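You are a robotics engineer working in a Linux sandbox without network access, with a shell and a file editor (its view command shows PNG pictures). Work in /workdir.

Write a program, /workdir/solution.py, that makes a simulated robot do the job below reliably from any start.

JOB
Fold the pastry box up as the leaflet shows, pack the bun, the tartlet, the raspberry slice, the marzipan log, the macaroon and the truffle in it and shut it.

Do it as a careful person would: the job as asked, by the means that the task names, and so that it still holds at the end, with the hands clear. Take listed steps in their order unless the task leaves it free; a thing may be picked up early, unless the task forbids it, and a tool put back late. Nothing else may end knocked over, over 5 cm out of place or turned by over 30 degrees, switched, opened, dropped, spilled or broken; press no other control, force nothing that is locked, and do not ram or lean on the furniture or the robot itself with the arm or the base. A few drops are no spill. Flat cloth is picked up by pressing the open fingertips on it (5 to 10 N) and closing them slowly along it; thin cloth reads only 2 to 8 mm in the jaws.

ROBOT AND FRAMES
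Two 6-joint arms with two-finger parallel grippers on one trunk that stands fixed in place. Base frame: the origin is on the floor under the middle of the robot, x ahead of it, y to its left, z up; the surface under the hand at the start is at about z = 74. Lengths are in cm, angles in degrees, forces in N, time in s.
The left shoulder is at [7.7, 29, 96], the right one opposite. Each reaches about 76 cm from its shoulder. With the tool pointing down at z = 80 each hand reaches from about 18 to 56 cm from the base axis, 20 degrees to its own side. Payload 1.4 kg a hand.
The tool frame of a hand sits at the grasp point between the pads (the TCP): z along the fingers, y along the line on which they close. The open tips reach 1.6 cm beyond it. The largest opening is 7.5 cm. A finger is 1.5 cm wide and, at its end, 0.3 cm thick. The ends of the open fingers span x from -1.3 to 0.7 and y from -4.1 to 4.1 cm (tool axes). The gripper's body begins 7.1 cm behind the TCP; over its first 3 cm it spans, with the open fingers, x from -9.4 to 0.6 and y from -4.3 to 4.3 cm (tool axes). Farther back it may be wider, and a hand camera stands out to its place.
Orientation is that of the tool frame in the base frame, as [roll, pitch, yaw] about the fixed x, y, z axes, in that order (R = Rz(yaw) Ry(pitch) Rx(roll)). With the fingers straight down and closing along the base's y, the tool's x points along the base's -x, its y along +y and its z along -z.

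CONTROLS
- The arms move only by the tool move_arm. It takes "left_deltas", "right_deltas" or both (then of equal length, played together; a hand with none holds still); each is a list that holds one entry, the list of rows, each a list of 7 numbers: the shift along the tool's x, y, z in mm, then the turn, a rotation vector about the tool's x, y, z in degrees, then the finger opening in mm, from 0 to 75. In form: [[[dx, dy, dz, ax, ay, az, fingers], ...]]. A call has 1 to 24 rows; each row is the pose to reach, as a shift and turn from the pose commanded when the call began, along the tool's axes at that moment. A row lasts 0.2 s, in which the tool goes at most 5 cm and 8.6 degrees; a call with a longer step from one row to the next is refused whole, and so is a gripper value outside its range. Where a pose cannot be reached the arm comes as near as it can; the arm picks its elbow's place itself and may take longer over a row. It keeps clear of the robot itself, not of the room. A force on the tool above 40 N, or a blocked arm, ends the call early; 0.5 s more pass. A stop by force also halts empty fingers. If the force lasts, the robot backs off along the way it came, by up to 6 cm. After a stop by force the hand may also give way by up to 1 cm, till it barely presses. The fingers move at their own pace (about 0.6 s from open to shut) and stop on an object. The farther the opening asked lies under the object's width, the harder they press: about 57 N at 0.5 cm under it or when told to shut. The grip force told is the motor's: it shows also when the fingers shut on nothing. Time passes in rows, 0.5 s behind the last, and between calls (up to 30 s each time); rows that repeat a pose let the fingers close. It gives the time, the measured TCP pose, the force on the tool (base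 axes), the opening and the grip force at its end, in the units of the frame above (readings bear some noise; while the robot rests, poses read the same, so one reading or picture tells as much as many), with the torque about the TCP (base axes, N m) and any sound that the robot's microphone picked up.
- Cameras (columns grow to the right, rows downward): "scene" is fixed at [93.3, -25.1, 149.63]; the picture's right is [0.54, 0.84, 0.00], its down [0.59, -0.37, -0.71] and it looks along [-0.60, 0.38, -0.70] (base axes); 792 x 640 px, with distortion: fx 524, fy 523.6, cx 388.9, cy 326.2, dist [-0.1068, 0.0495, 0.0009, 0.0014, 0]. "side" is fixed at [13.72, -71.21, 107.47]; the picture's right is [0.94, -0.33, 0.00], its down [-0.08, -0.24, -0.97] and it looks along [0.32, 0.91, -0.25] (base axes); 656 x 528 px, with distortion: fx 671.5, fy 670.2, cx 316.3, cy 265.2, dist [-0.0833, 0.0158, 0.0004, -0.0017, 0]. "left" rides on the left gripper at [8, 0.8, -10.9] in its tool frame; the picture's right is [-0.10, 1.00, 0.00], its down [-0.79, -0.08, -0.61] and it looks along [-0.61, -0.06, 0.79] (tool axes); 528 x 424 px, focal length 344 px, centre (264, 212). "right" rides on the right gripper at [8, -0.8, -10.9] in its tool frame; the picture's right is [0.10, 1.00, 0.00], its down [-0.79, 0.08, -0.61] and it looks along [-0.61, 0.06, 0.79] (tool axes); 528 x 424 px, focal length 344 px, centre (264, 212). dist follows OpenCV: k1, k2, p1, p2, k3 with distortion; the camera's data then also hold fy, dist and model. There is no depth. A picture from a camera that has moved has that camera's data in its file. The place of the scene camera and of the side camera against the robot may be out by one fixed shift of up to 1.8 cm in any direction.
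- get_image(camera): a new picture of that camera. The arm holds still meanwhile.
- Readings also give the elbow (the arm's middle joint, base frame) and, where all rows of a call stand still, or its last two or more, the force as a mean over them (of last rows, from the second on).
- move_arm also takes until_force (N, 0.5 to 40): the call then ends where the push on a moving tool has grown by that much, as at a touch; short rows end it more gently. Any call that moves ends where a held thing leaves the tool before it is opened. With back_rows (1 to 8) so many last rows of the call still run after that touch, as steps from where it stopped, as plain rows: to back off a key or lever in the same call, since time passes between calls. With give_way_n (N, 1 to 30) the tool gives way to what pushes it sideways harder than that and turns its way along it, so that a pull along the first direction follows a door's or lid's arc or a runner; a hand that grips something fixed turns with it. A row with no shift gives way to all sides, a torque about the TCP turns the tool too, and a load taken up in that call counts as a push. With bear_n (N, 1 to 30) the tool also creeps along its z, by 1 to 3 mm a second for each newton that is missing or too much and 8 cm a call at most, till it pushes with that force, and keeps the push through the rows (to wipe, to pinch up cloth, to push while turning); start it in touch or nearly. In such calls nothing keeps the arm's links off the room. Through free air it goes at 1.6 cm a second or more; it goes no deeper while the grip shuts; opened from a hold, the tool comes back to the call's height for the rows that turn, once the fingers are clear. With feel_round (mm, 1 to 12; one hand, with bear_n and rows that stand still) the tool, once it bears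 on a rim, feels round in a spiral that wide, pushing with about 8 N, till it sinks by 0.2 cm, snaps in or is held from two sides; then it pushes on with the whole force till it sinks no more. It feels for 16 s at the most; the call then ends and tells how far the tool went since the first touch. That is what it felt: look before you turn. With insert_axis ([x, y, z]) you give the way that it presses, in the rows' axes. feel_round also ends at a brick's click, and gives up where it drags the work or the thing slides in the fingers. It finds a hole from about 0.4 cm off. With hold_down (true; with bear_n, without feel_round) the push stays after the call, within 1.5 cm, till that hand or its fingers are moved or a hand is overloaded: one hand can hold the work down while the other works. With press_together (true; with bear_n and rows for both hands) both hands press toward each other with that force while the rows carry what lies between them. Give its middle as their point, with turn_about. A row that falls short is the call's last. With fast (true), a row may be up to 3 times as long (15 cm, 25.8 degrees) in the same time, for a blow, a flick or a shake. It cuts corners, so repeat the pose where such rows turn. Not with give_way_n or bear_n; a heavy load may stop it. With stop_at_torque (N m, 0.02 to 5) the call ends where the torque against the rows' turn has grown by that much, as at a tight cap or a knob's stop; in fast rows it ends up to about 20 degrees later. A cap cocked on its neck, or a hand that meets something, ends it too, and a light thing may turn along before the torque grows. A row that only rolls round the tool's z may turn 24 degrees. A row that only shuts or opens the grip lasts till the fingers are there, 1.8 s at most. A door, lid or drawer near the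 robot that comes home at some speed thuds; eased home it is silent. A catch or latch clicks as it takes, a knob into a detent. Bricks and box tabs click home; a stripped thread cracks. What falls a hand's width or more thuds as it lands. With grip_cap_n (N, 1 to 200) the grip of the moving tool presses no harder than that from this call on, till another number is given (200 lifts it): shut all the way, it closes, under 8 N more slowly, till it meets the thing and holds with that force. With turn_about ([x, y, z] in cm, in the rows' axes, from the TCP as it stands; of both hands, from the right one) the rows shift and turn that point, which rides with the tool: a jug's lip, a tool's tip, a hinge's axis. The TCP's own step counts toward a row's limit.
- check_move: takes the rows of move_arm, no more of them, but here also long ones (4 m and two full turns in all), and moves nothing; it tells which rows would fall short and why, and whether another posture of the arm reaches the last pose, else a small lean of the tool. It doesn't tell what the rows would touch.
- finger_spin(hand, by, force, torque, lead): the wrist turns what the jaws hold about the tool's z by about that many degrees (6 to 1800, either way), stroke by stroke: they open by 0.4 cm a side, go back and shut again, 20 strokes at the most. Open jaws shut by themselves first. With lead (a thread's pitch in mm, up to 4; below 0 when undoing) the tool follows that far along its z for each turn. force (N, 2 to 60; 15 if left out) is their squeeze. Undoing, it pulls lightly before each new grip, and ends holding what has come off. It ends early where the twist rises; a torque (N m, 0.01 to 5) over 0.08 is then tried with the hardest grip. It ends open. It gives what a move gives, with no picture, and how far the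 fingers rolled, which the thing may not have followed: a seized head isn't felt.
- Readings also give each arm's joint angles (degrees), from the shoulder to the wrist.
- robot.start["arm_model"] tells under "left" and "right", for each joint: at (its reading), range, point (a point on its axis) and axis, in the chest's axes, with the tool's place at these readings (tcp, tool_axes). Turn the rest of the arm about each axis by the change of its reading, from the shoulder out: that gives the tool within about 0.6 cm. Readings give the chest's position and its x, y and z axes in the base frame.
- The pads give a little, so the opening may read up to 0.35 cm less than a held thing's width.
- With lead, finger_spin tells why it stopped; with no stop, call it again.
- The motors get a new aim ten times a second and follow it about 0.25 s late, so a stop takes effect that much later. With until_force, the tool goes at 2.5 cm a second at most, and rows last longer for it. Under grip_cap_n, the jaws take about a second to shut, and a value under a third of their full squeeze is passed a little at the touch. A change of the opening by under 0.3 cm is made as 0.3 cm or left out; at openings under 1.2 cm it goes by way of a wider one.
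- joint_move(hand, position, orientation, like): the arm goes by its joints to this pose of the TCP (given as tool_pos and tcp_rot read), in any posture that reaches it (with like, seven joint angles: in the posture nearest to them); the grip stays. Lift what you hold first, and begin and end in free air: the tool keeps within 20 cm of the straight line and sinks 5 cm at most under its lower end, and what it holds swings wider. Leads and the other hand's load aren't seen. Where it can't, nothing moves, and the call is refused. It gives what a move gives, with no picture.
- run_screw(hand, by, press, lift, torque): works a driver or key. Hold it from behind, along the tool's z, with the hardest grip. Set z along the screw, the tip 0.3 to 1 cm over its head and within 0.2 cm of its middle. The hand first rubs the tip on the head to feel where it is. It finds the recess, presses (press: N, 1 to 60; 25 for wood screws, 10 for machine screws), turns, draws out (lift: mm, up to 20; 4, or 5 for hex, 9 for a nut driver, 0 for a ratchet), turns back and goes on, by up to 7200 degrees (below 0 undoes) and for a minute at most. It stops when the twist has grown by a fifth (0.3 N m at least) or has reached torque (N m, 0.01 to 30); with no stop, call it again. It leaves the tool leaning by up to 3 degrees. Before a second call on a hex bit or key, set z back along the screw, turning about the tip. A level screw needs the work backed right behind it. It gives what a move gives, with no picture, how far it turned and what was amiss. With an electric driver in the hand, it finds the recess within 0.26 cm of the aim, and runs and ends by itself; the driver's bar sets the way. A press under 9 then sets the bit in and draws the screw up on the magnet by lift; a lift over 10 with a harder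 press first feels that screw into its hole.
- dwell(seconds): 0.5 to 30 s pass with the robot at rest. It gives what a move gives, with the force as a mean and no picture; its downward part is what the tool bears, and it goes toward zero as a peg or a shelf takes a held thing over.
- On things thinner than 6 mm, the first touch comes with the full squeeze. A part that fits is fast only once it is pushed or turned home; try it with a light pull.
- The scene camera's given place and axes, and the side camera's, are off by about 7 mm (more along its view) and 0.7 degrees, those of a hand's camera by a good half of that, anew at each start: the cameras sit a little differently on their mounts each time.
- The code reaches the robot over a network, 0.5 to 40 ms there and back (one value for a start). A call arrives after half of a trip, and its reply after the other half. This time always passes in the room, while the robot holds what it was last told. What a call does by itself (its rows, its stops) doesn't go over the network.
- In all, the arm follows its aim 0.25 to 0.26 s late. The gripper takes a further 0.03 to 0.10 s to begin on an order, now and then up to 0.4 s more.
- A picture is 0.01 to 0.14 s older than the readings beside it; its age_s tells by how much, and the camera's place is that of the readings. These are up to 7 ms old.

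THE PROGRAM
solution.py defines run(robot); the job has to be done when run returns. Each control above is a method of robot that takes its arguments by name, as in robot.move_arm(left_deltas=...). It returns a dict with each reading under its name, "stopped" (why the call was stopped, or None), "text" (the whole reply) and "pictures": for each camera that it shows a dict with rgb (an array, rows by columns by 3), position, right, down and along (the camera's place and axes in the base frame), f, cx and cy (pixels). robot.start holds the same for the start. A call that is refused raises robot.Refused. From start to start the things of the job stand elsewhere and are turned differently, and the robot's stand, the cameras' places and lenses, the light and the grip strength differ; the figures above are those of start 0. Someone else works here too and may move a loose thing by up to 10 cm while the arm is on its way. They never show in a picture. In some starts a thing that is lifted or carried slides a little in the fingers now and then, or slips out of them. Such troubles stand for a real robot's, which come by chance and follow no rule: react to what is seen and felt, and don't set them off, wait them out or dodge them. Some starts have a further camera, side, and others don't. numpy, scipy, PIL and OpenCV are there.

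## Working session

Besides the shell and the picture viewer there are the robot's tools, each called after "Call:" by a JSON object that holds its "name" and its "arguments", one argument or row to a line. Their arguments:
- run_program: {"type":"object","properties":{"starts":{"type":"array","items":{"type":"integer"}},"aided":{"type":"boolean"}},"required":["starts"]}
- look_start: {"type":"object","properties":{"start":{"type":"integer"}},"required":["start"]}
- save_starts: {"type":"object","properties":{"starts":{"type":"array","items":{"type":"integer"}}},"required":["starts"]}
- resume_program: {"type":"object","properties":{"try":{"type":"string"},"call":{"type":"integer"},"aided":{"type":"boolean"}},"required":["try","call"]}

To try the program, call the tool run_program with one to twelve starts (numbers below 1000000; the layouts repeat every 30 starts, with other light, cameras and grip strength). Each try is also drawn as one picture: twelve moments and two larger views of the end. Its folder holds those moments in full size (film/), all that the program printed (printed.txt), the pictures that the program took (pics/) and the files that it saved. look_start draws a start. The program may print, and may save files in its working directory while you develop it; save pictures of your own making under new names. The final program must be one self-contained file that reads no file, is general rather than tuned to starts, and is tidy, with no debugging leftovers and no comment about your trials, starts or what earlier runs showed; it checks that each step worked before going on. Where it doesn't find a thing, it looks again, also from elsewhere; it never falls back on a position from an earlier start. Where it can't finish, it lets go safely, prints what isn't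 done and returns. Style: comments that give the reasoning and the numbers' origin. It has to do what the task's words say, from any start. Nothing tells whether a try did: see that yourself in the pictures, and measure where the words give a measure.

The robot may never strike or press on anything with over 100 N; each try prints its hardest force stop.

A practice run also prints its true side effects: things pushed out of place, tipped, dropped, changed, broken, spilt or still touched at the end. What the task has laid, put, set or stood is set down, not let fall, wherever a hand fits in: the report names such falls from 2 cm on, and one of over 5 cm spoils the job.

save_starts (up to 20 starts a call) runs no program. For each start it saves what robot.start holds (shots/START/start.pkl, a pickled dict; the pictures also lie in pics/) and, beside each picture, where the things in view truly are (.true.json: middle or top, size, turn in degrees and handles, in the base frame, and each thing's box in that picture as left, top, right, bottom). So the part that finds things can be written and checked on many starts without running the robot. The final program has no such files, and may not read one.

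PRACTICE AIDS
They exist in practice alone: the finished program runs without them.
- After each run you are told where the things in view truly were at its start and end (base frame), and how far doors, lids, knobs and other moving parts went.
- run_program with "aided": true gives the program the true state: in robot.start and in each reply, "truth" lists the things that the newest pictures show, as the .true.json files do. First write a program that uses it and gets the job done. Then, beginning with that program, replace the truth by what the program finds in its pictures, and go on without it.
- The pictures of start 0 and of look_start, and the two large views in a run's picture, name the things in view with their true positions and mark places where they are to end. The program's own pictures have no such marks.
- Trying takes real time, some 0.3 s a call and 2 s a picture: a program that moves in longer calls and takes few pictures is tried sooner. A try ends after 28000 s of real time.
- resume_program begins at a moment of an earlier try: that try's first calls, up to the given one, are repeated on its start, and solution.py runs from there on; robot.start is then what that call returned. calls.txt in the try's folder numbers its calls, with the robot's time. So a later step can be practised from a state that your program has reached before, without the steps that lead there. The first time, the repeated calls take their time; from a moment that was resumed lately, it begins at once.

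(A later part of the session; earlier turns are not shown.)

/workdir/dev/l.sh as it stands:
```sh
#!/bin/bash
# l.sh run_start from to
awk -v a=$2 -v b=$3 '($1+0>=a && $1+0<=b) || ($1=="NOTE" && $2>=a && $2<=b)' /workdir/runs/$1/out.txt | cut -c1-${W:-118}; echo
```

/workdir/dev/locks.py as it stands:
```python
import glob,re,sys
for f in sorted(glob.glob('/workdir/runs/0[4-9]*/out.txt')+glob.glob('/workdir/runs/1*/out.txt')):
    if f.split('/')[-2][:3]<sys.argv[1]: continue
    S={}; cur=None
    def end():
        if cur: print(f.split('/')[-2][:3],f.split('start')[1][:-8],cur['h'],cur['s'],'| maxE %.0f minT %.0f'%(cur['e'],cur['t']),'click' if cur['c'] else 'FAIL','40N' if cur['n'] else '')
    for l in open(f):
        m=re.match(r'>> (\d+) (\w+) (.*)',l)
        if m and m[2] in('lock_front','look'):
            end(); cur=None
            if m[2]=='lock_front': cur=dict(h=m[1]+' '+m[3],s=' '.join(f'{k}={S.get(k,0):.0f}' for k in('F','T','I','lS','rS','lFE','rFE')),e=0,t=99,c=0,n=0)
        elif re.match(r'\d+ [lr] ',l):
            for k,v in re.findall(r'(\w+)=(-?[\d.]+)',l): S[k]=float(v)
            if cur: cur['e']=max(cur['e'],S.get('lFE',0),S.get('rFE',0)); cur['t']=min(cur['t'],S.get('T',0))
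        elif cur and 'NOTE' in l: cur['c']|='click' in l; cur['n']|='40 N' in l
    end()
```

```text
truly, at the start (base frame, cm): pastry box middle [35.6, 22.9, 74.1], turned 8.0 degrees; bun middle [30.2, -14.2, 75.8], turned 59.0 degrees; pastry box inside top [35.5, 23.1, 74.3], turned 8.0 degrees; tartlet middle [35.1, -6.0, 75.6], turned 59.0 degrees; raspberry slice middle [37.5, -18.6, 75.7], turned 59.0 degrees; marzipan log middle [42.4, -10.3, 75.9], turned 59.0 degrees; macaroon middle [44.8, -22.9, 75.9], turned 59.0 degrees; truffle middle [49.7, -14.7, 75.9], turned 59.0 degrees; pastry board middle [40.0, -14.5, 74.4], turned 59.0 degrees; pastry box wall top middle [37.4, 9.7, 74.1], turned to -0.0 degrees (shut 90.0, open 0.0); pastry box front wall middle [37.1, 12.4, 74.1], turned to -0.0 degrees (shut 90.0, open 0.0); pastry box inner wall middle [37.8, 7.0, 74.1], turned to -0.0 degrees (shut 90.0, open 0.0); pastry box left front ear middle [25.6, 10.6, 74.1], turned to -0.0 degrees (shut 90.0, open 0.0); pastry box left side middle [24.1, 21.3, 74.1], turned to 0.0 degrees (shut 90.0, open 0.0); pastry box right front ear middle [48.5, 13.9, 74.1], turned to -0.0 degrees (shut 90.0, open 0.0); pastry box right side middle [47.0, 24.5, 74.1], turned to 0.0 degrees (shut 90.0, open 0.0)
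truly, at the end (base frame, cm): pastry box middle [35.3, 17.1, 74.1], turned -1.0 degrees; bun middle [31.2, 20.1, 75.3], turned 98.0 degrees; pastry box inside top [35.3, 17.3, 74.3], turned -1.0 degrees; tartlet middle [31.2, 13.8, 75.1], turned 107.0 degrees; raspberry slice middle [36.3, 14.1, 75.2], turned 89.0 degrees; marzipan log middle [36.1, 20.7, 75.4], turned 79.0 degrees; macaroon middle [40.7, 19.3, 75.4], turned 110.0 degrees; truffle middle [40.6, 13.5, 75.4], turned 128.0 degrees; pastry box lid middle [35.4, 17.8, 78.9], turned to 92.7 degrees (shut 90.0, open 0.0); pastry box wall top middle [35.3, 9.2, 79.0], turned to 81.1 degrees (shut 90.0, open 0.0); pastry box back wall middle [35.4, 25.4, 76.6], turned to 87.4 degrees (shut 90.0, open 0.0); pastry box right lid wing middle [44.1, 17.4, 77.1], turned to 89.1 degrees (shut 90.0, open 0.0); pastry box right back ear middle [41.9, 24.9, 76.5], turned to 89.7 degrees (shut 90.0, open 0.0); pastry box left lid wing middle [26.7, 17.6, 77.1], turned to 91.8 degrees (shut 90.0, open 0.0); pastry box right side middle [44.5, 17.0, 76.6], turned to 90.3 degrees (shut 90.0, open 0.0); pastry box left back ear middle [29.0, 25.0, 76.6], turned to 89.4 degrees (shut 90.0, open 0.0)
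truly, parts that move: pastry box wall top turns from 90 (shut) to 0 (open) degrees: -0 at the start, -0.2 to 107.9 on the way, 81.1 at the end; pastry box front wall turns from 90 (shut) to 0 (open) degrees: -0 at the start, -2.8 to 92.8 on the way, 89.5 at the end; pastry box inner wall turns from 90 (shut) to 0 (open) degrees: -0 at the start, -3 to 108 on the way, 97.9 at the end; pastry box left front ear turns from 90 (shut) to 0 (open) degrees: -0 at the start, -2.8 to 148.5 on the way, 89.6 at the end; pastry box left side turns from 90 (shut) to 0 (open) degrees: 0 at the start, 0 to 136.5 on the way, 89.5 at the end; pastry box right front ear turns from 90 (shut) to 0 (open) degrees: -0 at the start, -10.5 to 149.8 on the way, 89.6 at the end; pastry box right side turns from 90 (shut) to 0 (open) degrees: 0 at the start, 0 to 139.6 on the way, 90.3 at the end; pastry box back wall turns from 90 (shut) to 0 (open) degrees: -0 at the start, -1 to 90.5 on the way, 87.4 at the end

start 77: the program ran to its end; ended at 1998 s after 833 calls; force stops 1, the hardest at 40 N; side effects: none; picture: runs/082_start77/film.png
truly, at the start (base frame, cm): pastry box middle [40.8, 26.6, 74.1], turned -99.0 degrees; bun middle [41.1, -20.9, 75.8], turned 162.0 degrees; pastry box inside top [41.0, 26.6, 74.3], turned -99.0 degrees; tartlet middle [32.0, -17.9, 75.6], turned 162.0 degrees; raspberry slice middle [43.7, -12.8, 75.7], turned 162.0 degrees; marzipan log middle [34.6, -9.8, 75.9], turned 162.0 degrees; macaroon middle [46.4, -4.8, 75.9], turned 162.0 degrees; truffle middle [37.3, -1.7, 75.9], turned 162.0 degrees; pastry box right front ear middle [28.5, 16.8, 74.1], turned to -0.0 degrees (shut 90.0, open 0.0); pastry board middle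 [39.2, -11.3, 74.4], turned 162.0 degrees; pastry box right side middle [39.1, 15.2, 74.1], turned to 0.0 degrees (shut 90.0, open 0.0); pastry box front wall middle [30.4, 28.2, 74.1], turned to -0.0 degrees (shut 90.0, open 0.0); pastry box wall top middle [27.6, 28.6, 74.1], turned to -0.0 degrees (shut 90.0, open 0.0); pastry box inner wall middle [25.0, 29.0, 74.1], turned to 0.0 degrees (shut 90.0, open 0.0); pastry box right back ear middle [49.5, 13.7, 74.1], turned to 0.0 degrees (shut 90.0, open 0.0); pastry box back wall middle [51.3, 25.1, 74.1], turned to -0.0 degrees (shut 90.0, open 0.0)
truly, at the end (base frame, cm): pastry box middle [35.0, 16.2, 74.1], turned 0.0 degrees; bun middle [30.8, 19.3, 75.3], turned -128.0 degrees; pastry box inside top [35.0, 16.3, 74.3], turned 0.0 degrees; tartlet middle [31.0, 13.2, 75.1], turned -138.0 degrees; raspberry slice middle [36.0, 13.0, 75.2], turned -90.0 degrees; marzipan log middle [35.8, 19.6, 75.4], turned -91.0 degrees; macaroon middle [40.3, 18.2, 75.4], turned -141.0 degrees; truffle middle [40.5, 12.9, 75.4], turned -150.0 degrees; pastry box back wall middle [34.9, 24.4, 76.6], turned to 87.4 degrees (shut 90.0, open 0.0); pastry box right back ear middle [41.4, 24.1, 76.6], turned to 89.4 degrees (shut 90.0, open 0.0); pastry box left back ear middle [28.5, 24.0, 76.5], turned to 89.6 degrees (shut 90.0, open 0.0); pastry box lid middle [35.0, 16.9, 78.8], turned to 93.5 degrees (shut 90.0, open 0.0); pastry box right lid wing middle [43.6, 16.6, 77.0], turned to 92.3 degrees (shut 90.0, open 0.0); pastry box left lid wing middle [26.3, 16.6, 77.0], turned to 90.2 degrees (shut 90.0, open 0.0); pastry box right side middle [44.1, 16.2, 76.6], turned to 89.8 degrees (shut 90.0, open 0.0); pastry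 box left side middle [25.8, 16.1, 76.6], turned to 90.0 degrees (shut 90.0, open 0.0)
truly, parts that move: pastry box right front ear turns from 90 (shut) to 0 (open) degrees: -0 at the start, -6.7 to 149.4 on the way, 89.6 at the end; pastry box right side turns from 90 (shut) to 0 (open) degrees: 0 at the start, 0 to 139.4 on the way, 89.8 at the end; pastry box front wall turns from 90 (shut) to 0 (open) degrees: -0 at the start, -2.1 to 93 on the way, 89.5 at the end; pastry box wall top turns from 90 (shut) to 0 (open) degrees: -0 at the start, -0.2 to 106.7 on the way, 80.8 at the end; pastry box inner wall turns from 90 (shut) to 0 (open) degrees: 0 at the start, -2.8 to 108.4 on the way, 98.2 at the end; pastry box right back ear turns from 90 (shut) to 0 (open) degrees: 0 at the start, -7 to 152 on the way, 89.4 at the end; pastry box back wall turns from 90 (shut) to 0 (open) degrees: -0 at the start, -0.6 to 90.5 on the way, 87.4 at the end; pastry box left front ear turns from 90 (shut) to 0 (open) degrees: -0 at the start, -2.5 to 148.6 on the way, 89.6 at the end

start 79: the program ran to its end; ended at 2031 s after 855 calls; force stops 2, the hardest at 40 N; side effects: none; picture: runs/082_start79/film.png
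truly, at the start (base frame, cm): pastry box middle [44.1, 20.4, 74.1], turned 36.0 degrees; bun middle [36.7, -18.3, 75.8], turned 94.0 degrees; pastry box inside top [44.0, 20.5, 74.3], turned 36.0 degrees; tartlet middle [36.1, -8.7, 75.6], turned 94.0 degrees; raspberry slice middle [45.2, -17.7, 75.7], turned 94.0 degrees; marzipan log middle [44.6, -8.2, 75.9], turned 94.0 degrees; macaroon middle [53.6, -17.2, 75.9], turned 94.0 degrees; truffle middle [53.0, -7.6, 75.9], turned 94.0 degrees; pastry box left side middle [34.7, 13.7, 74.1], turned to 0.0 degrees (shut 90.0, open 0.0); pastry box left back ear middle [28.6, 22.2, 74.1], turned to 0.0 degrees (shut 90.0, open 0.0); pastry box left front ear middle [40.9, 4.9, 74.1], turned to -0.0 degrees (shut 90.0, open 0.0); pastry box back wall middle [37.9, 29.0, 74.1], turned to -0.0 degrees (shut 90.0, open 0.0); pastry box left lid wing middle [23.3, 31.3, 74.1], turned to 0.0 degrees (shut 90.0, open 0.0); pastry box front wall middle [50.2, 11.8, 74.1], turned to -0.0 degrees (shut 90.0, open 0.0); pastry box wall top middle [51.8, 9.6, 74.1], turned to -0.0 degrees (shut 90.0, open 0.0); pastry box lid middle [32.1, 37.2, 74.1], turned to 0.0 degrees (shut 90.0, open 0.0)
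truly, at the end (base frame, cm): pastry box middle [34.6, 16.4, 74.1], turned -1.0 degrees; bun middle [30.4, 19.5, 75.3], turned 140.0 degrees; pastry box inside top [34.6, 16.5, 74.3], turned -1.0 degrees; tartlet middle [30.5, 13.3, 75.1], turned 151.0 degrees; raspberry slice middle [35.4, 13.3, 75.2], turned 89.0 degrees; marzipan log middle [35.5, 20.0, 75.4], turned 78.0 degrees; macaroon middle [39.9, 18.1, 75.4], turned 169.0 degrees; truffle middle [39.7, 12.8, 75.4], turned 159.0 degrees; pastry box lid middle [34.6, 17.1, 78.9], turned to 92.9 degrees (shut 90.0, open 0.0); pastry box wall top middle [34.4, 8.5, 79.0], turned to 81.5 degrees (shut 90.0, open 0.0); pastry box back wall middle [34.7, 24.6, 76.6], turned to 87.4 degrees (shut 90.0, open 0.0); pastry box right lid wing middle [43.3, 16.6, 77.1], turned to 89.8 degrees (shut 90.0, open 0.0); pastry box right back ear middle [41.2, 24.1, 76.6], turned to 89.4 degrees (shut 90.0, open 0.0); pastry box right side middle [43.7, 16.2, 76.6], turned to 89.5 degrees (shut 90.0, open 0.0); pastry box left lid wing middle [25.9, 16.9, 77.1], turned to 89.1 degrees (shut 90.0, open 0.0); pastry box lid flap middle [34.4, 9.3, 76.9], turned to 86.8 degrees (shut 90.0, open 0.0)
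truly, parts that move: pastry box left side turns from 90 (shut) to 0 (open) degrees: 0 at the start, 0 to 137.2 on the way, 89.5 at the end; pastry box left back ear turns from 90 (shut) to 0 (open) degrees: 0 at the start, -4 to 152.1 on the way, 89.4 at the end; pastry box left front ear turns from 90 (shut) to 0 (open) degrees: -0 at the start, -3.8 to 148.4 on the way, 89.6 at the end; pastry box back wall turns from 90 (shut) to 0 (open) degrees: -0 at the start, -1.2 to 90.5 on the way, 87.4 at the end; pastry box left lid wing turns from 90 (shut) to 0 (open) degrees: 0 at the start, 0 to 150.4 on the way, 89.1 at the end; pastry box front wall turns from 90 (shut) to 0 (open) degrees: -0 at the start, -1.6 to 92.5 on the way, 89.5 at the end; pastry box wall top turns from 90 (shut) to 0 (open) degrees: -0 at the start, -0.2 to 106.4 on the way, 81.5 at the end; pastry box lid turns from 90 (shut) to 0 (open) degrees: 0 at the start, -1 to 92.9 on the way, 92.9 at the end
```

```bash
cd /workdir; for s in 61 65 70; do echo "=== $s"; python dev/sum.py 082 $s | cut -c1-3000; done
```

```text
=== 61
#### 082_start61 
 [bearings 25] 25:pinch !40N! →lS=-0; 40:pinch !40N! →lS=-0; 55:pinch !40N! →lS=-0; 69:pinch !40N! →lS=-0; 83:pinch !40N! →lS=0; 98:pinch →lS=19; 118:overfold →lS=59; 132:slide(39,28,-11) →; 144:pinch →rS=16; 164:pinch →rS=28; 183:overfold →rS=83; 196:slide(41,29,-11) →; 209:overfold →lS=80; 
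 [sides 223] 
 [rcal 244] →rFE=88,rBE=103/91,lFE=88,lBE=92; 
 [ears 290] 291:scoop →T=46,rBE=103/91; 318:overfold →T=64,rBE=103/91; 
 [hook 331] 331:slide(37,23,-0) →rBE=103/91; 349:lift →F=20,T=64,I=1,rBE=103/90; 369:raise →F=44,T=66/61,I=-1,rBE=103/90; 390:lock →F=50,T=68/63,I=0,rBE=103/87; 420:lock →F=50,T=67,I=19/2,rBE=103/87; 449:lock →F=49,T=65,I=2,rBE=103/87; 476:lock →F=49,T=67,I=1,rBE=103/87; 506:lock →F=48,T=62,I=27/2,rBE=103/87; 535:lock →F=73/67,T=67/72,I=50/1,rS=83/67,rFE=88/100,rBE=103/87,lS=80/65,lFE=88/99 ERR-0.7,-0.5,-1.5 s0.67; 562:lock !the box seems to have been moved! →F=74/67,T=68,I=22/1,rS=83/67,rFE=88/100,rBE=103/87,lS=80/65,lFE=88/99 ERR-1.0,-0.6,-2.0 s0.67; !the box seems to have been moved! →F=73/67,T=67/72,I=49/1,rS=83/67,rFE=88/100,rBE=103/87,lS=80/65,lFE=88/99 ERR-0.9,-0.6,-1.7 s0.72; 584:lock →F=73/67,T=69/82,I=22/-2,rS=83/67,rFE=88/100,rBE=103/87,lS=80/65,lFE=88/100 ERR-0.9,-0.5,-1.8 s0.68; 607:lock →F=71,T=69/84,I=44/-2,rS=83/67,rFE=88/102,rBE=103/87,lS=80/66,lFE=88/102 ERR-0.6,-0.5,-0.6 s0.64; 
!! GiveUp the front wall isn't locked END 629 None
=== 65
#### 082_start65 
 [bearings 25] 25:pinch !40N! →lS=0; 40:pinch →lS=19; 61:overfold →lS=57; 75:slide(39,21,15) →; 88:pinch →rS=18; 108:overfold →rS=59; 122:overfold →rS=84; 137:slide(39,21,29) →; 150:overfold →lS=79; 
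 [sides 163] 163:slide(37,22,-1) →; 
 [rcal 198] →rFE=95/89,rBE=92,lFE=87,lBE=91; 
 [ears 245] 246:scoop →T=45,rFE=95/89; 270:overfold →T=63,rFE=95/88; 
 [hook 284] 289:lift →F=17,T=66,I=-1,rFE=95/88; 309:raise →F=42,T=68/62,I=0,rFE=95/88; 328:lock →F=51,T=69/63,I=2,rFE=95/86; 357:lock →F=52,T=71/63,I=31/2; 386:lock →F=53,T=71/63,I=31/2; 411:lock →F=51,T=69/63,I=3,rS=84/78; 436:lock →F=71/65,T=68/79,I=51/0,rS=84/66,rFE=95/101,rBE=92/86,lS=79/65,lFE=87/100 ERR-0.6,-0.1,-1.7 s0.67; 465:lock !the box seems to have been moved! →F=73/65,T=69/79,I=22/0,rS=84/66,rFE=95/101,rBE=92/86,lS=79/65,lFE=87/100 ERR-1.0,-0.2,-2.2 s0.69; 479:lock →F=72/65,T=67/84,I=27/0,rS=84/67,rFE=95/102,rBE=92/86,lS=79/65,lFE=87/102 ERR-1.1,-0.2,-2.2 s0.69; 506:lock →F=71/51,T=68/88,I=54/2,rS=84/68,rFE=95/102,rBE=92/86,lS=79/68,lFE=87/102 ERR-0.9,-0.1,-1.9 s0.68; 533:lock →F=44/51,T=72/88,I=28/2,rFE=95/102,rBE=92/86,lFE=87/102; 557:lock →F=44/51,T=71/88,I=28/2,rFE=95/102,rBE=92/85,lFE=87/102; 
!! GiveUp the front wall isn't locked END 577 None
=== 70
#### 082_start70 
 [bearings 25] 25:pinch →lS=19; 45:overfold →lS=57; 59:pinch →rS=19; 80:overfold →rS=56; 95:overfold →rS=82; 110:overfold →lS=83; 
 [sides 123] 123:slide(36,28,-1) →; 
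 [rcal 157] →rFE=94/88,rBE=91,lFE=87,lBE=91; 
 [ears 204] 204:slide(36,28,-4) →rFE=94/88; 218:scoop !the right hand fell short of a pose! →T=-0,rFE=94/88; 233:scoop !the right hand fell short of a pose! →T=-0,rFE=94/88; 248:scoop !the right hand fell short of a pose! →T=0,rFE=94/88; 263:scoop !the right hand fell short of a pose! →T=0,rFE=94/88; 277:scoop !the right hand fell short of a pose! →T=-0,rFE=94/88; 290:scoop !the right hand fell short of a pose! →T=0,rFE=94/88; 305:scoop !the right hand fell short of a pose! →T=-0,rFE=94/88; 319:scoop !the right hand fell short of a pose! →T=-0,rFE=94/88; 
!! GiveUp the inner wall isn't creased END 332 None
```

```bash
cd /workdir; sed -n 208,420p src/55_fold.py
```

```text
# ---------------------------------------------------------------------------------- the front wall

# The wall top and the inner wall, creased beforehand, stand up from the front wall like a hook.  The
# left hand holds the base down.  The right one raises the wall against the ears with its outer
# finger, and closes the other over the hook to push it down inside, till its tabs click into the base.

def forward(angle):
    """The direction of a front panel that is folded this far from flat."""
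    return np.array([0, -cos(angle), sin(angle)])


def hook_step(way, front, angle, opening, depth=2.6, force=0.0):
    step = Hinge(-8.15 * Y + 4.81 * forward(front), (0, -1, 0), *way).gripping(angle, opening, depth)
    return step._replace(force=force * forward(front + 90), at=step.tip)


def scoop_step(way, y, z, lean, opening, inward=0.0, down=0.0):
    """The outer tip at (y, z)."""
    return Hinge((0, 0, 0), (0, -1, 0), *way).step(-y, z, -lean, opening, 1, 0, 0)._replace(force=inward * Y - down * UP)


def under_flap(crease, length, lean, opening, angle, push=0.0):
    """The outer tip 1.3 cm past a front panel's edge, whichever of the two touches first."""
    _, y, z = crease * Y + length * forward(angle) + HALF_CARD * forward(angle - 90) - 1.3 * forward(max(angle, 90 - lean))
    return y, max(z, 0.3), lean, opening, push * sin(angle), -push * cos(angle)


def under_hook(*args):
    return under_flap(-12.96, 5.37, 48, 2, *args)


def under_wall(*args):
    return under_flap(-8.15, 4.81, 40, 7.5, *args)


def tipping(hinge, angle, pitch, opening, depth=2.5):
    """A grip on a side wall, with the base tipped up about the back wall's crease."""
    step, R = hinge.gripping(angle, opening, depth), turn(X, -pitch)
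    return step._replace(tip=8.15 * Y + R @ (step.tip - 8.15 * Y), R=R @ step.R)


def scoop_needs(job):
    poses = lambda way: [scoop_step(way, -22, 6, 48, 4.5), scoop_step(way, -22, 0.8, 48, 4.5), scoop_step(way, *under_hook(98))]
    return [Need(job.left, {grip: [tipping(*grip, 0, 3, 6.5), tipping(*grip, 7, 0)] for grip in job.handles((0,))}),
            hold_need(job.left, -11.2, 24),
            Need(job.right, {(flip, skew): poses((flip, skew)) for skew in SKEWS for flip in FLIPS})]


def scoop_hook(job, grip, hold, way):
    """The left hand tips the box onto a fingertip of the right one, and presses the front wall down again.
    That finger then pushes the inner wall up.  A push on its end bends the crease that is farther from
    there; a grip on its faces would bend the nearer one, which has to stay straight."""
    left, right, start, at = job.left, job.right, max(job.hook(), 20), lambda *a: scoop_step(way, *a)
    job.approach(right, at(-22, 0.9, 48, 4.5))
    job.take_side(*grip)
    job.act(left, [tipping(*grip, 7, 0)], 0.3)
    job.act(right, [at(under_hook(start)[0] + 0.3, under_hook(start)[1] - 0.1, 48, 4.5)], 0.25)
    job.act(left, [tipping(*grip, 5, 0)] + [tipping(*grip, 5, 3)] * 3 + [tipping(*grip, 5, 3, 8)], 0.5)
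    hold_down(job, left, hold, check=False)
    job.act(right, [at(*under_hook(a, 4)) for a in np.linspace(start, 98, 9)], 0.12)
    job.wait(5)
    job.act(right, [at(*under_hook(a)) for a in (80, 60, 45)] + [at(-19, 4, 48, 2), at(-19.5, 7, 48, 2)], 0.4)


def on_wall(front, push):
    """The outer tip low on the wall, so that the inner one can come down far enough later."""
    _, y, z = -8.15 * Y + 2.2 * forward(front) + HALF_CARD * forward(front - 90)
    return y, z, np.interp(front, (50, 90), (46, 58)), 7.5, push * sin(front), -push * cos(front) / 2


def tucking(top, inner, inward, down):
    """The outer tip on the upright wall and the inner one 3.9 cm along the inner wall."""
    _, y, z = 0.68 * forward(90 + top) + 3.9 * forward(90 + top + inner) + HALF_CARD * forward(top + inner) + [0, 0.15, 4.81]
    rise = max(z - 2.2, 0)
    return -8.3, z - rise, np.degrees(np.arctan2(rise, y)), np.hypot(rise, y), inward, down


def front_need(arm):
    def poses(way):
        return [hook_step(way, 0, 62, 4, 7), hook_step(way, 0, 62, 0), hook_step(way, 58, 90, 0), scoop_step(way, -14.5, 0.8, 40, 7.5),
                scoop_step(way, *on_wall(90, 0)), scoop_step(way, -8.3, 1, 0, 2.4), scoop_step(way, -9, 7, 0, 4)]
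    return Need(arm, {(flip, skew): poses((flip, skew)) for skew in SKEWS for flip in FLIPS})


def lift_front(job, way, top=58):
    """Draws the front wall up by its hook, till it rests high enough for a fingertip to go under it."""
    arm, front, hook = job.right, job.box.angles["front wall"], job.hook()
    at = lambda *a, **k: hook_step(way, *a, **k)
    angle = min(front + hook, 90)
    job.approach(arm, at(front, angle, 4, 7))
    job.act(arm, [at(front, angle, 4)] + [at(front, angle, 0)] * 4)
    if arm.opening < 0.08:
        raise Trouble("the fingers missed the inner wall")
    job.act(arm, [at(a, min(a + hook, 90), 0, force=4) for a in np.linspace(front, top, 6)], 0.3)
    job.wait(5)
    rest = rest_after(top)
    job.act(arm, [at(rest, 90, 0)] + [at(rest, 90, 4)] * 2 + [at(rest, 85, 4, 7)])


def raise_front(job, way):
    """Pushes the front wall upright once.  It springs back to about 52 degrees."""
    arm, front, at = job.right, job.box.angles["front wall"], lambda *a: scoop_step(way, *a)
    y, z = under_wall(front, 0)[:2]
    job.approach(arm, at(y - 3, z + 4, 40, 7.5))
    job.act(arm, [at(y - 2.2, z + 1, 40, 7.5), at(y - 1.7, z - 0.2, 40, 7.5)], 0.4)
    job.act(arm, [at(y, z - 0.1, 40, 7.5)], 0.2)
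    job.act(arm, [at(*under_wall(a, 5)) for a in np.linspace(front, 90, 5)[1:]], 0.12)
    job.wait(4)
    job.act(arm, [at(*under_wall(a, 0)) for a in (80, 65, 50)] + [at(-13.5, 3.5, 40, 7.5), at(-14, 6, 40, 7.5)], 0.4)


def tuck_front(job, way):
    """Pushes the wall upright and the inner wall down inside it.  The hand ends astride both."""
    arm, front, hook, at = job.right, job.box.angles["front wall"], job.hook(), lambda *a: scoop_step(way, *a)
    y, z = on_wall(front, 0)[:2]
    job.approach(arm, at(y - 4, z + 3, 46, 7.5))
    job.act(arm, [at(y - 2, z, 46, 7.5)], 0.4)
    job.act(arm, [at(*on_wall(a, 8)) for a in np.linspace(front, 90, 3)], 0.2)
    # The hook drags the ears inward as it comes over them; easing off once lets them spring back.  It
    # pushes back with 1 N for every 5.5 degrees that it is bent from where it rests.
    stages = [(50, 0, 8), (90, 0, 8), (90, 15, 8), (75, 0, 8), (90, 0, 8), (90, 20, 8), (90, 40, 6), (90, 55, 4), (90, 67, 3)]
    path = [on_wall(90, 8)] + [tucking(top, inner, inward, np.clip((top + inner - max(hook, 58)) / 5.5, 0, 11))
                               for top, inner, inward in stages if hook < 80 or top + inner > hook - 5]
    for a, b in zip(path, path[1:]):
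        job.act(arm, [at(*stage) for stage in np.linspace(a, b, 6)[1:]], 0.3)


def lock_front(job, way):
    arm, at = job.right, lambda *a: scoop_step(way, *a)
    squeezing = lambda z, down: at(-8.3, z, 0, 1, 0, down)._replace(opening=0)
    astride = [at(-9.3, 7, 0, 6), at(-9.3, 1.8, 0, 6)]
    if job.hook() < 145:
        tuck_front(job, way)
    else:
        job.approach(arm, astride[0])
        job.act(arm, astride, 0.3)
    job.heard = ""
    for again in (True, False):
        # The full squeeze brings the tabs over their slots, and a light one, sliding down, draws them in.
        job.act(arm, [at(-8.3, 1.8, 0, 2.3)] * 2 + [squeezing(1.8, 0)] * 6)
        if not 0.7 < arm.opening < 1.1:                   # the two walls with an ear between them read 0.85
            break
        job.act(arm, [squeezing(1.8, 0)] * 3, grip_cap_n=8)
        job.act(arm, [squeezing(1.2, 6)] + [squeezing(0.7, 12)] * 6 + [squeezing(1, 3)], 0.15, grip_cap_n=8)
        job.act(arm, [at(-9, 1.9, 0, 2.4)] * 3 + [at(-9, 7, 0, 2.4), at(-7.6, 7, 36, 0)], 0.4, grip_cap_n=FREE_GRIP)
        # The backs of the fingers press the rim's inner edge down, which takes the tabs home.
        job.act(arm, [at(-6.8, 5.5, 36, 0)] + [at(-6.8, 4.5, 36, 0, 0, 5)] * 8 + [at(-7.6, 7, 36, 0)], 0.2)
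        if "click" in job.heard or not again:
            return
        job.act(arm, astride, 0.3)
    job.act(arm, [at(-9.5, 1.9, 0, 6)] * 3 + [at(-9.5, 6.5, 10, 6)], 0.4)


# ----------------------------------------------------------------------- the back wall and the lid

def backward(angle):
    return np.array([0, cos(angle), sin(angle)])


def flap_step(flip, back, opening, depth=2.0):
    """A grip on the lid's flap, with the back wall and the lid raised as one by `back`."""
    return Hinge(8.15 * Y + 20.15 * backward(back), (0, 1, 0), flip).gripping(min(82 + back, 138), opening, depth)


def push_step(skew, angle, along, slope, gap=0.0):
    """Shut fingertips, pointing down at `slope`, `along` cm up the outside of the lid, which stands at
    `angle` to the table.  The back wall takes 0.82 of that angle until it is upright.  While the lid is
    flatter than the fingers' backs (20 degrees), its end rests on them."""
    off = HALF_CARD + 0.3 + gap + (15.35 - along) * np.tan(np.radians(max(slope + 20 - angle, 0)))
    z = unit(skew * X - backward(slope))
    x = unit(-X + z * z[0])
    return Step(8.15 * Y + 4.8 * backward(min(0.82 * angle, 90)) + along * backward(angle) + off * backward(angle - 90),
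                np.column_stack([x, np.cross(z, x), z]), 0)


def behind_lid(skew, angle):
    """The first poses of a push: over the lid's end, under it, and by its outside."""
    _, y, z = 8.15 * Y + 4.8 * backward(0.82 * angle) + 15.35 * backward(angle)
    near = push_step(skew, angle, 13, 40, 0.5)
    return [push_step(skew, angle, 13, 70)._replace(tip=np.array([0, y + 3.7, z + 7])),
            near._replace(tip=np.array([0, y + 2, max(near.tip[2], 4)])), near]


def raising_step(skew, angle):
    return push_step(skew, angle, np.interp(angle, (65, 90), (13, 12)), np.interp(angle, (40, 115), (40, 60)))


def shutting_step(skew, angle):
    return push_step(skew, angle, np.interp(angle, (55, 100), (12, 9)), np.interp(angle, (55, 160), (42, 60)))


def tucker_step(way, y, z):
    return Hinge((0, 0, 0), (0, -1, 0), *way).step(-y, z, -45, 0)


def lid_needs(job):
    """What the left hand needs to lift the lid by its flap and to push it, and the right one to hold the
    base and to guide the flap in."""
    pushes = lambda skew: behind_lid(skew, 18) + [raising_step(skew, 115)] + [shutting_step(skew, a) for a in (100, 160, 192)]
    return [Need(job.left, {flip: [flap_step(flip, 0, 4, 6)] + [flap_step(flip, back, 0) for back in (0, 30, 60)] for flip in FLIPS}),
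            Need(job.left, {skew: pushes(skew) for skew in (0.5, 0.4, 0.6, 0.3, 0.7)}),
            hold_need(job.right, -2.5, -22),
            Need(job.right, {(flip, skew): [tucker_step((flip, skew), *p) for p in ((-10, 4), (-6.4, 6.9))] for skew in SKEWS for flip in FLIPS})]


def lift_lid(job, flip):
    """Lifts the lid by its flap, till it rests high enough for the fingers to go under it."""
    arm, back, at = job.left, job.box.angles["back wall"], lambda *a: flap_step(flip, *a)
    job.approach(arm, at(back, 4, 6))
    job.act(arm, [at(back, 4)] + [at(back, 0)] * 4)
    if arm.opening < 0.08:
        raise Trouble("the fingers missed the lid's flap")
    top = next((a for a in range(65, 40, -1) if job.fits(arm, at(a, 0), 1)), 40)
```

```bash
cd /workdir; bash dev/l.sh 082_start61 386 450 | cut -c1-170; echo; bash dev/l.sh 082_start65 325 358 | cut -c1-170; echo ======; python dev/locks.py 082 | cut -c1-250
```

```text
386 l -1.8,1.9,7.60 z0,-28 o0.00 g38 f1,0,2
388 l -1.8,1.8,2.09 z0,-28 o0.00 g38 f-0,0,3
389 l -2.2,1.8,1.95 z0,-28 o0.00 g37 f-1,-0,0
390 l -2.0,2.4,-0.08 z0,-27 o0.00 g38 f-3,0,21
391 r 0.3,-11.6,10.57 z30,39 o7.47 g0 f1,2,2
393 r 0.3,-11.6,7.79 z30,39 o7.47 g0 f1,1,2
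394 r 0.1,-11.7,7.07 z29,38 o7.47 g0 f-0,-1,-1
395 r 0.1,-9.6,4.52 z30,39 o7.47 g0 f3,2,-1
396 r 0.1,-6.4,7.08 z30,49 o7.47 g1 f-2,-11,6 F=93 T=58 rFE=121 lFE=116
397 r 0.0,-6.6,6.71 z30,48 o6.73 g1 f-2,-10,5 F=94 rFE=132 lS=79 lFE=120 @37.2,23.7,0.8 t0
398 r 0.0,-5.7,5.06 z30,28 o5.44 g0 f-2,-11,5 F=99 T=59 I=4 rFE=143 lS=73 lFE=131
399 r -0.0,-5.5,5.14 z30,20 o5.00 g0 f-3,-14,10 T=60 I=7 rFE=142 lS=74 lFE=134
400 r 0.1,-5.7,5.52 z31,36 o6.10 g1 f1,-6,2 F=100 T=63 I=2 lS=73 lFE=140
401 r 0.1,-5.6,4.93 z30,28 o5.51 g1 f1,-7,4 T=62 rFE=137 lFE=134
402 r -0.0,-5.4,5.15 z30,17 o4.74 g4 f-3,-15,12 I=7 rFE=139 lS=74 lFE=138
403 r -0.0,-5.2,5.47 z30,6 o4.00 g0 f-5,-14,17 T=63 rFE=142 lS=75 lFE=141
404 r 0.0,-5.0,5.41 z30,5 o3.29 g0 f-3,-9,16 I=8 rFE=144 lFE=143
405 r 0.1,-4.7,5.35 z31,6 o2.63 g0 f-1,0,20 T=65 rFE=145 lS=76 lFE=144
406 r 0.6,-4.5,5.74 z33,7 o0.00 g36 f1,6,6 F=96 T=72.0 I=4 rFE=139 lS=79 lFE=139
407 r 0.2,-6.9,7.15 z31,8 o6.03 g0 f-4,-5,0 F=52 T=74.7 I=2 rFE=89 lS=81 lFE=88
408 r -8.2,-67.8,21.39 z1,-4 o0.00 g38 f-3,3,-2 F=53 I=2 rBE=87
409 r -13.6,-69.1,21.93 z0,-0 o0.00 g38 f6,-2,3
410 l -2.5,1.8,7.38 z-1,-28 o0.00 g38 f0,1,-3
411 l 1.9,3.0,16.62 z-4,-14 o0.00 g37 f1,0,-0 T=63
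413 l -5.3,-7.9,17.51 z-1,4 o0.00 g38 f1,-0,0
414 l -4.8,-16.4,16.97 z7,12 o0.00 g38 f0,0,-0
416 l -1.9,2.1,7.72 z0,-28 o0.00 g38 f-1,-1,2
418 l -2.0,2.2,2.22 z0,-28 o0.00 g38 f-0,0,2
419 l -2.2,2.0,1.90 z-0,-28 o0.00 g38 f1,-0,-1
420 l -2.0,2.5,-0.05 z-0,-26 o0.00 g38 f1,1,19
421 r 0.3,-11.7,10.08 z30,38 o7.51 g0 f1,1,2
423 r 0.4,-11.6,7.54 z30,39 o7.51 g0 f-5,-3,4
424 r 0.3,-11.5,7.54 z30,39 o7.51 g0 f-1,-1,1
425 r 0.1,-9.7,4.67 z29,39 o7.51 g0 f-1,-3,2
426 r 0.1,-6.3,7.11 z30,49 o7.51 g0 f-3,-10,6 F=95 T=58 rFE=140 lS=78 lFE=121
427 r 0.2,-6.5,6.36 z30,49 o6.73 g2 f0,-7,3 F=96 rFE=137 lS=75
428 r -0.1,-5.9,4.86 z29,28 o5.59 g0 f-4,-14,6 F=95 T=64 I=8 rFE=122 lS=79 lFE=120 @37.3,24.0,0.8 t0
429 r -0.2,-5.8,5.08 z29,20 o5.03 g5 f-3,-16,11 T=63 I=12 lFE=121
430 r 0.0,-5.9,5.50 z30,36 o6.14 g2 f-0,-6,4 I=2 rFE=130 lS=77
431 r -0.0,-5.8,4.99 z29,29 o5.59 g0 f-3,-12,6 T=62 I=7 rFE=128
432 r -0.1,-5.7,5.13 z29,18 o5.00 g11 f-4,-16,12 I=13 rFE=126 lS=79 lFE=124
433 r -0.0,-5.5,5.42 z30,6 o3.85 g0 f-6,-16,16 T=67.2 I=10 rFE=127 lS=81 lFE=127
434 r 0.0,-5.3,5.36 z30,4 o3.15 g0 f-3,-9,19 T=68.8 rFE=128 lS=82 lFE=128
435 r 0.1,-5.1,5.31 z31,5 o2.52 g1 f-2,-3,19 T=71.2 I=9 lFE=128
436 r 0.7,-4.9,5.51 z32,6 o0.00 g39 f1,6,6 F=91 T=80.9 I=5 rFE=122 lS=86 lFE=122
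437 r 0.4,-6.9,7.19 z31,8 o6.03 g0 f1,2,0 F=51 T=73.9 I=2 rFE=86 lS=81 lFE=85
438 r -8.2,-67.8,21.16 z1,-4 o0.00 g38 f0,1,0 F=52 I=2
439 r -13.8,-69.5,21.72 z0,-0 o0.00 g38 f2,-1,0
440 l -2.5,1.7,7.30 z-0,-28 o0.00 g38 f-1,1,-1
441 l 2.1,3.0,16.88 z-4,-14 o0.00 g38 f1,0,-0 T=63
443 l -5.3,-8.0,17.69 z-1,4 o0.00 g38 f-6,5,-2
444 l -4.6,-16.6,17.14 z7,12 o0.00 g38 f1,-1,-0
446 l -1.7,1.9,7.67 z1,-28 o0.00 g37 f-0,-1,2
448 l -2.1,1.9,2.21 z1,-28 o0.00 g37 f1,-1,2
449 l -2.2,2.3,-0.08 z0,-27 o0.00 g38 f-2,-0,21
450 r 0.1,-11.7,10.40 z30,39 o7.51 g0 f-3,-1,1


325 l -2.1,2.2,7.72 z0,-28 o0.00 g43 f-4,-1,2
327 l -2.5,2.2,2.16 z0,-28 o0.00 g42 f1,-1,2
328 l -2.5,2.6,0.04 z-0,-27 o0.00 g43 f0,2,19
329 r -0.2,-11.4,10.29 z30,38 o7.50 g0 f-2,-4,3
331 r 0.1,-11.2,7.31 z30,38 o7.50 g0 f-1,-0,4
332 r -0.1,-9.3,4.42 z30,38 o7.50 g0 f-2,-4,2
333 r -0.1,-5.9,6.79 z29,48 o7.50 g0 f-2,-11,7 F=94 T=57 rFE=123 lFE=114
334 r -0.1,-6.1,6.48 z29,49 o6.84 g1 f-2,-12,6 rFE=125 lFE=117
335 r -0.1,-5.4,5.16 z30,28 o5.49 g0 f-4,-15,6 F=96 T=62 I=7 rFE=136 lS=78 lFE=123
336 r -0.1,-5.3,5.31 z29,20 o5.04 g6 f-4,-15,11 I=11 rFE=134 lS=79 lFE=124
337 r 0.1,-5.5,5.76 z30,36 o6.06 g2 f-1,-8,8 T=63 I=2 rFE=136 lS=76 lFE=123
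338 r 0.0,-5.4,5.19 z29,28 o5.46 g0 f-4,-15,6 F=96 T=61 I=6 rFE=138 lFE=125
339 r -0.0,-5.2,5.34 z29,18 o4.89 g7 f-4,-15,13 T=62 I=10 rFE=133 lS=78 lFE=128
340 r -0.0,-5.0,5.65 z30,6 o4.02 g0 f-4,-14,17 T=66.2 I=9 rFE=132 lS=79 lFE=130
341 r -0.0,-4.7,5.59 z31,4 o3.30 g0 f-4,-10,18 F=96 T=67.1 lFE=131
342 r 0.0,-4.4,5.51 z31,5 o2.49 g0 f-3,-6,19 T=68.2 I=10 rFE=133 lS=80 lFE=132
343 r 0.5,-4.0,5.74 z33,7 o0.00 g43 f1,6,6 F=91 T=79.5 I=6 rFE=128 lS=85 lFE=128
344 r 0.2,-6.3,7.31 z31,8 o5.97 g0 f-1,-1,-1 F=53 T=75.8 I=3 rFE=86 lS=80 lFE=85
345 r -8.8,-66.8,21.48 z1,-3 o0.00 g38 f3,-1,1 F=54 I=2 rBE=89
346 r -14.4,-68.3,21.84 z0,-0 o0.00 g38 f-0,-0,-0
347 l -2.8,2.4,7.25 z-0,-28 o0.00 g43 f-4,0,-1
348 l 1.8,3.5,16.78 z-4,-14 o0.00 g42 f1,-0,-1 T=63
350 l -5.4,-7.5,17.59 z-1,4 o0.00 g43 f-3,3,-2
351 l -4.7,-16.0,17.03 z7,12 o0.00 g43 f-1,0,-1
353 l -2.2,2.3,7.83 z0,-28 o0.00 g42 f-3,-1,2
355 l -2.3,2.2,2.28 z0,-28 o0.00 g42 f-1,-1,1
356 l -2.5,2.1,1.98 z0,-28 o0.00 g42 f-2,-1,1
357 l -2.5,2.6,0.03 z0,-27 o0.00 g43 f-3,-0,21
358 r -0.3,-11.4,10.56 z30,39 o7.50 g0 f-3,-4,2

======
082 60 385 (-1, 30) F=46 T=56 I=-0 lS=82 rS=82 lFE=88 rFE=88 | maxE 107 minT 56 click 
082 61 390 (-1, 30) F=46 T=61 I=1 lS=81 rS=83 lFE=88 rFE=89 | maxE 145 minT 58 FAIL 
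082 61 420 (-1, 30) F=53 T=63 I=2 lS=81 rS=83 lFE=88 rFE=89 | maxE 140 minT 58 FAIL 
082 61 449 (-1, 30) F=52 T=63 I=2 lS=81 rS=83 lFE=85 rFE=86 | maxE 142 minT 58 FAIL 
082 61 476 (-1, 30) F=52 T=63 I=2 lS=81 rS=83 lFE=86 rFE=88 | maxE 141 minT 58 FAIL 
082 61 506 (-1, 30) F=52 T=63 I=2 lS=81 rS=83 lFE=88 rFE=89 | maxE 148 minT 58 FAIL 
082 61 535 (-1, 30) F=52 T=63 I=2 lS=81 rS=83 lFE=88 rFE=89 | maxE 171 minT 58 FAIL 
082 61 562 (-1, 30) F=67 T=72 I=2 lS=65 rS=67 lFE=99 rFE=100 | maxE 100 minT 72 FAIL 
082 61 584 (-1, 30) F=67 T=72 I=2 lS=65 rS=67 lFE=99 rFE=100 | maxE 167 minT 58 FAIL 
082 61 607 (-1, 30) F=67 T=82 I=-2 lS=65 rS=67 lFE=100 rFE=100 | maxE 171 minT 66 FAIL 
082 62 373 (-1, 30) F=46 T=62 I=2 lS=81 rS=82 lFE=88 rFE=89 | maxE 117 minT 56 click 
082 64 321 (-1, 30) F=47 T=57 I=-0 lS=82 rS=82 lFE=88 rFE=89 | maxE 122 minT 57 click 
082 65 328 (-1, 30) F=45 T=62 I=1 lS=80 rS=82 lFE=88 rFE=89 | maxE 138 minT 57 FAIL 
082 65 357 (-1, 30) F=54 T=63 I=2 lS=80 rS=82 lFE=85 rFE=86 | maxE 144 minT 57 FAIL 
082 65 386 (-1, 30) F=56 T=63 I=2 lS=80 rS=82 lFE=88 rFE=89 | maxE 142 minT 58 FAIL 
082 65 411 (-1, 30) F=56 T=63 I=2 lS=80 rS=82 lFE=87 rFE=89 | maxE 152 minT 58 FAIL 
082 65 436 (-1, 30) F=55 T=63 I=2 lS=78 rS=78 lFE=90 rFE=90 | maxE 172 minT 55 FAIL 
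082 65 465 (-1, 30) F=65 T=79 I=0 lS=65 rS=66 lFE=101 rFE=101 | maxE 101 minT 79 FAIL 
082 65 479 (-1, 30) F=65 T=79 I=0 lS=65 rS=66 lFE=101 rFE=101 | maxE 172 minT 65 FAIL 
082 65 506 (-1, 30) F=65 T=84 I=0 lS=65 rS=66 lFE=102 rFE=102 | maxE 169 minT 64 FAIL 
082 65 533 (-1, 30) F=51 T=88 I=2 lS=68 rS=68 lFE=102 rFE=103 | maxE 153 minT 67 FAIL 
082 65 557 (-1, 30) F=51 T=88 I=1 lS=80 rS=80 lFE=102 rFE=102 | maxE 151 minT 70 FAIL 
082 66 338 (-1, 30) F=46 T=59 I=0 lS=83 rS=82 lFE=88 rFE=89 | maxE 107 minT 57 click 
082 67 296 (-1, 30) F=46 T=62 I=1 lS=83 rS=82 lFE=88 rFE=89 | maxE 126 minT 53 FAIL 
082 67 326 (-1, 30) F=54 T=63 I=39 lS=83 rS=82 lFE=88 rFE=88 | maxE 98 minT 51 click 
082 75 316 (-1, 22) F=46 T=62 I=1 lS=82 rS=82 lFE=88 rFE=88 | maxE 110 minT 58 click 
082 76 368 (-1, 30) F=47 T=61 I=1 lS=81 rS=83 lFE=88 rFE=89 | maxE 114 minT 58 click 
082 77 369 (-1, 30) F=46 T=59 I=0 lS=81 rS=83 lFE=88 rFE=89 | maxE 117 minT 57 click 
082 79 381 (-1, 30) F=46 T=61 I=1 lS=81 rS=83 lFE=88 rFE=89 | maxE 109 minT 57 click 
```

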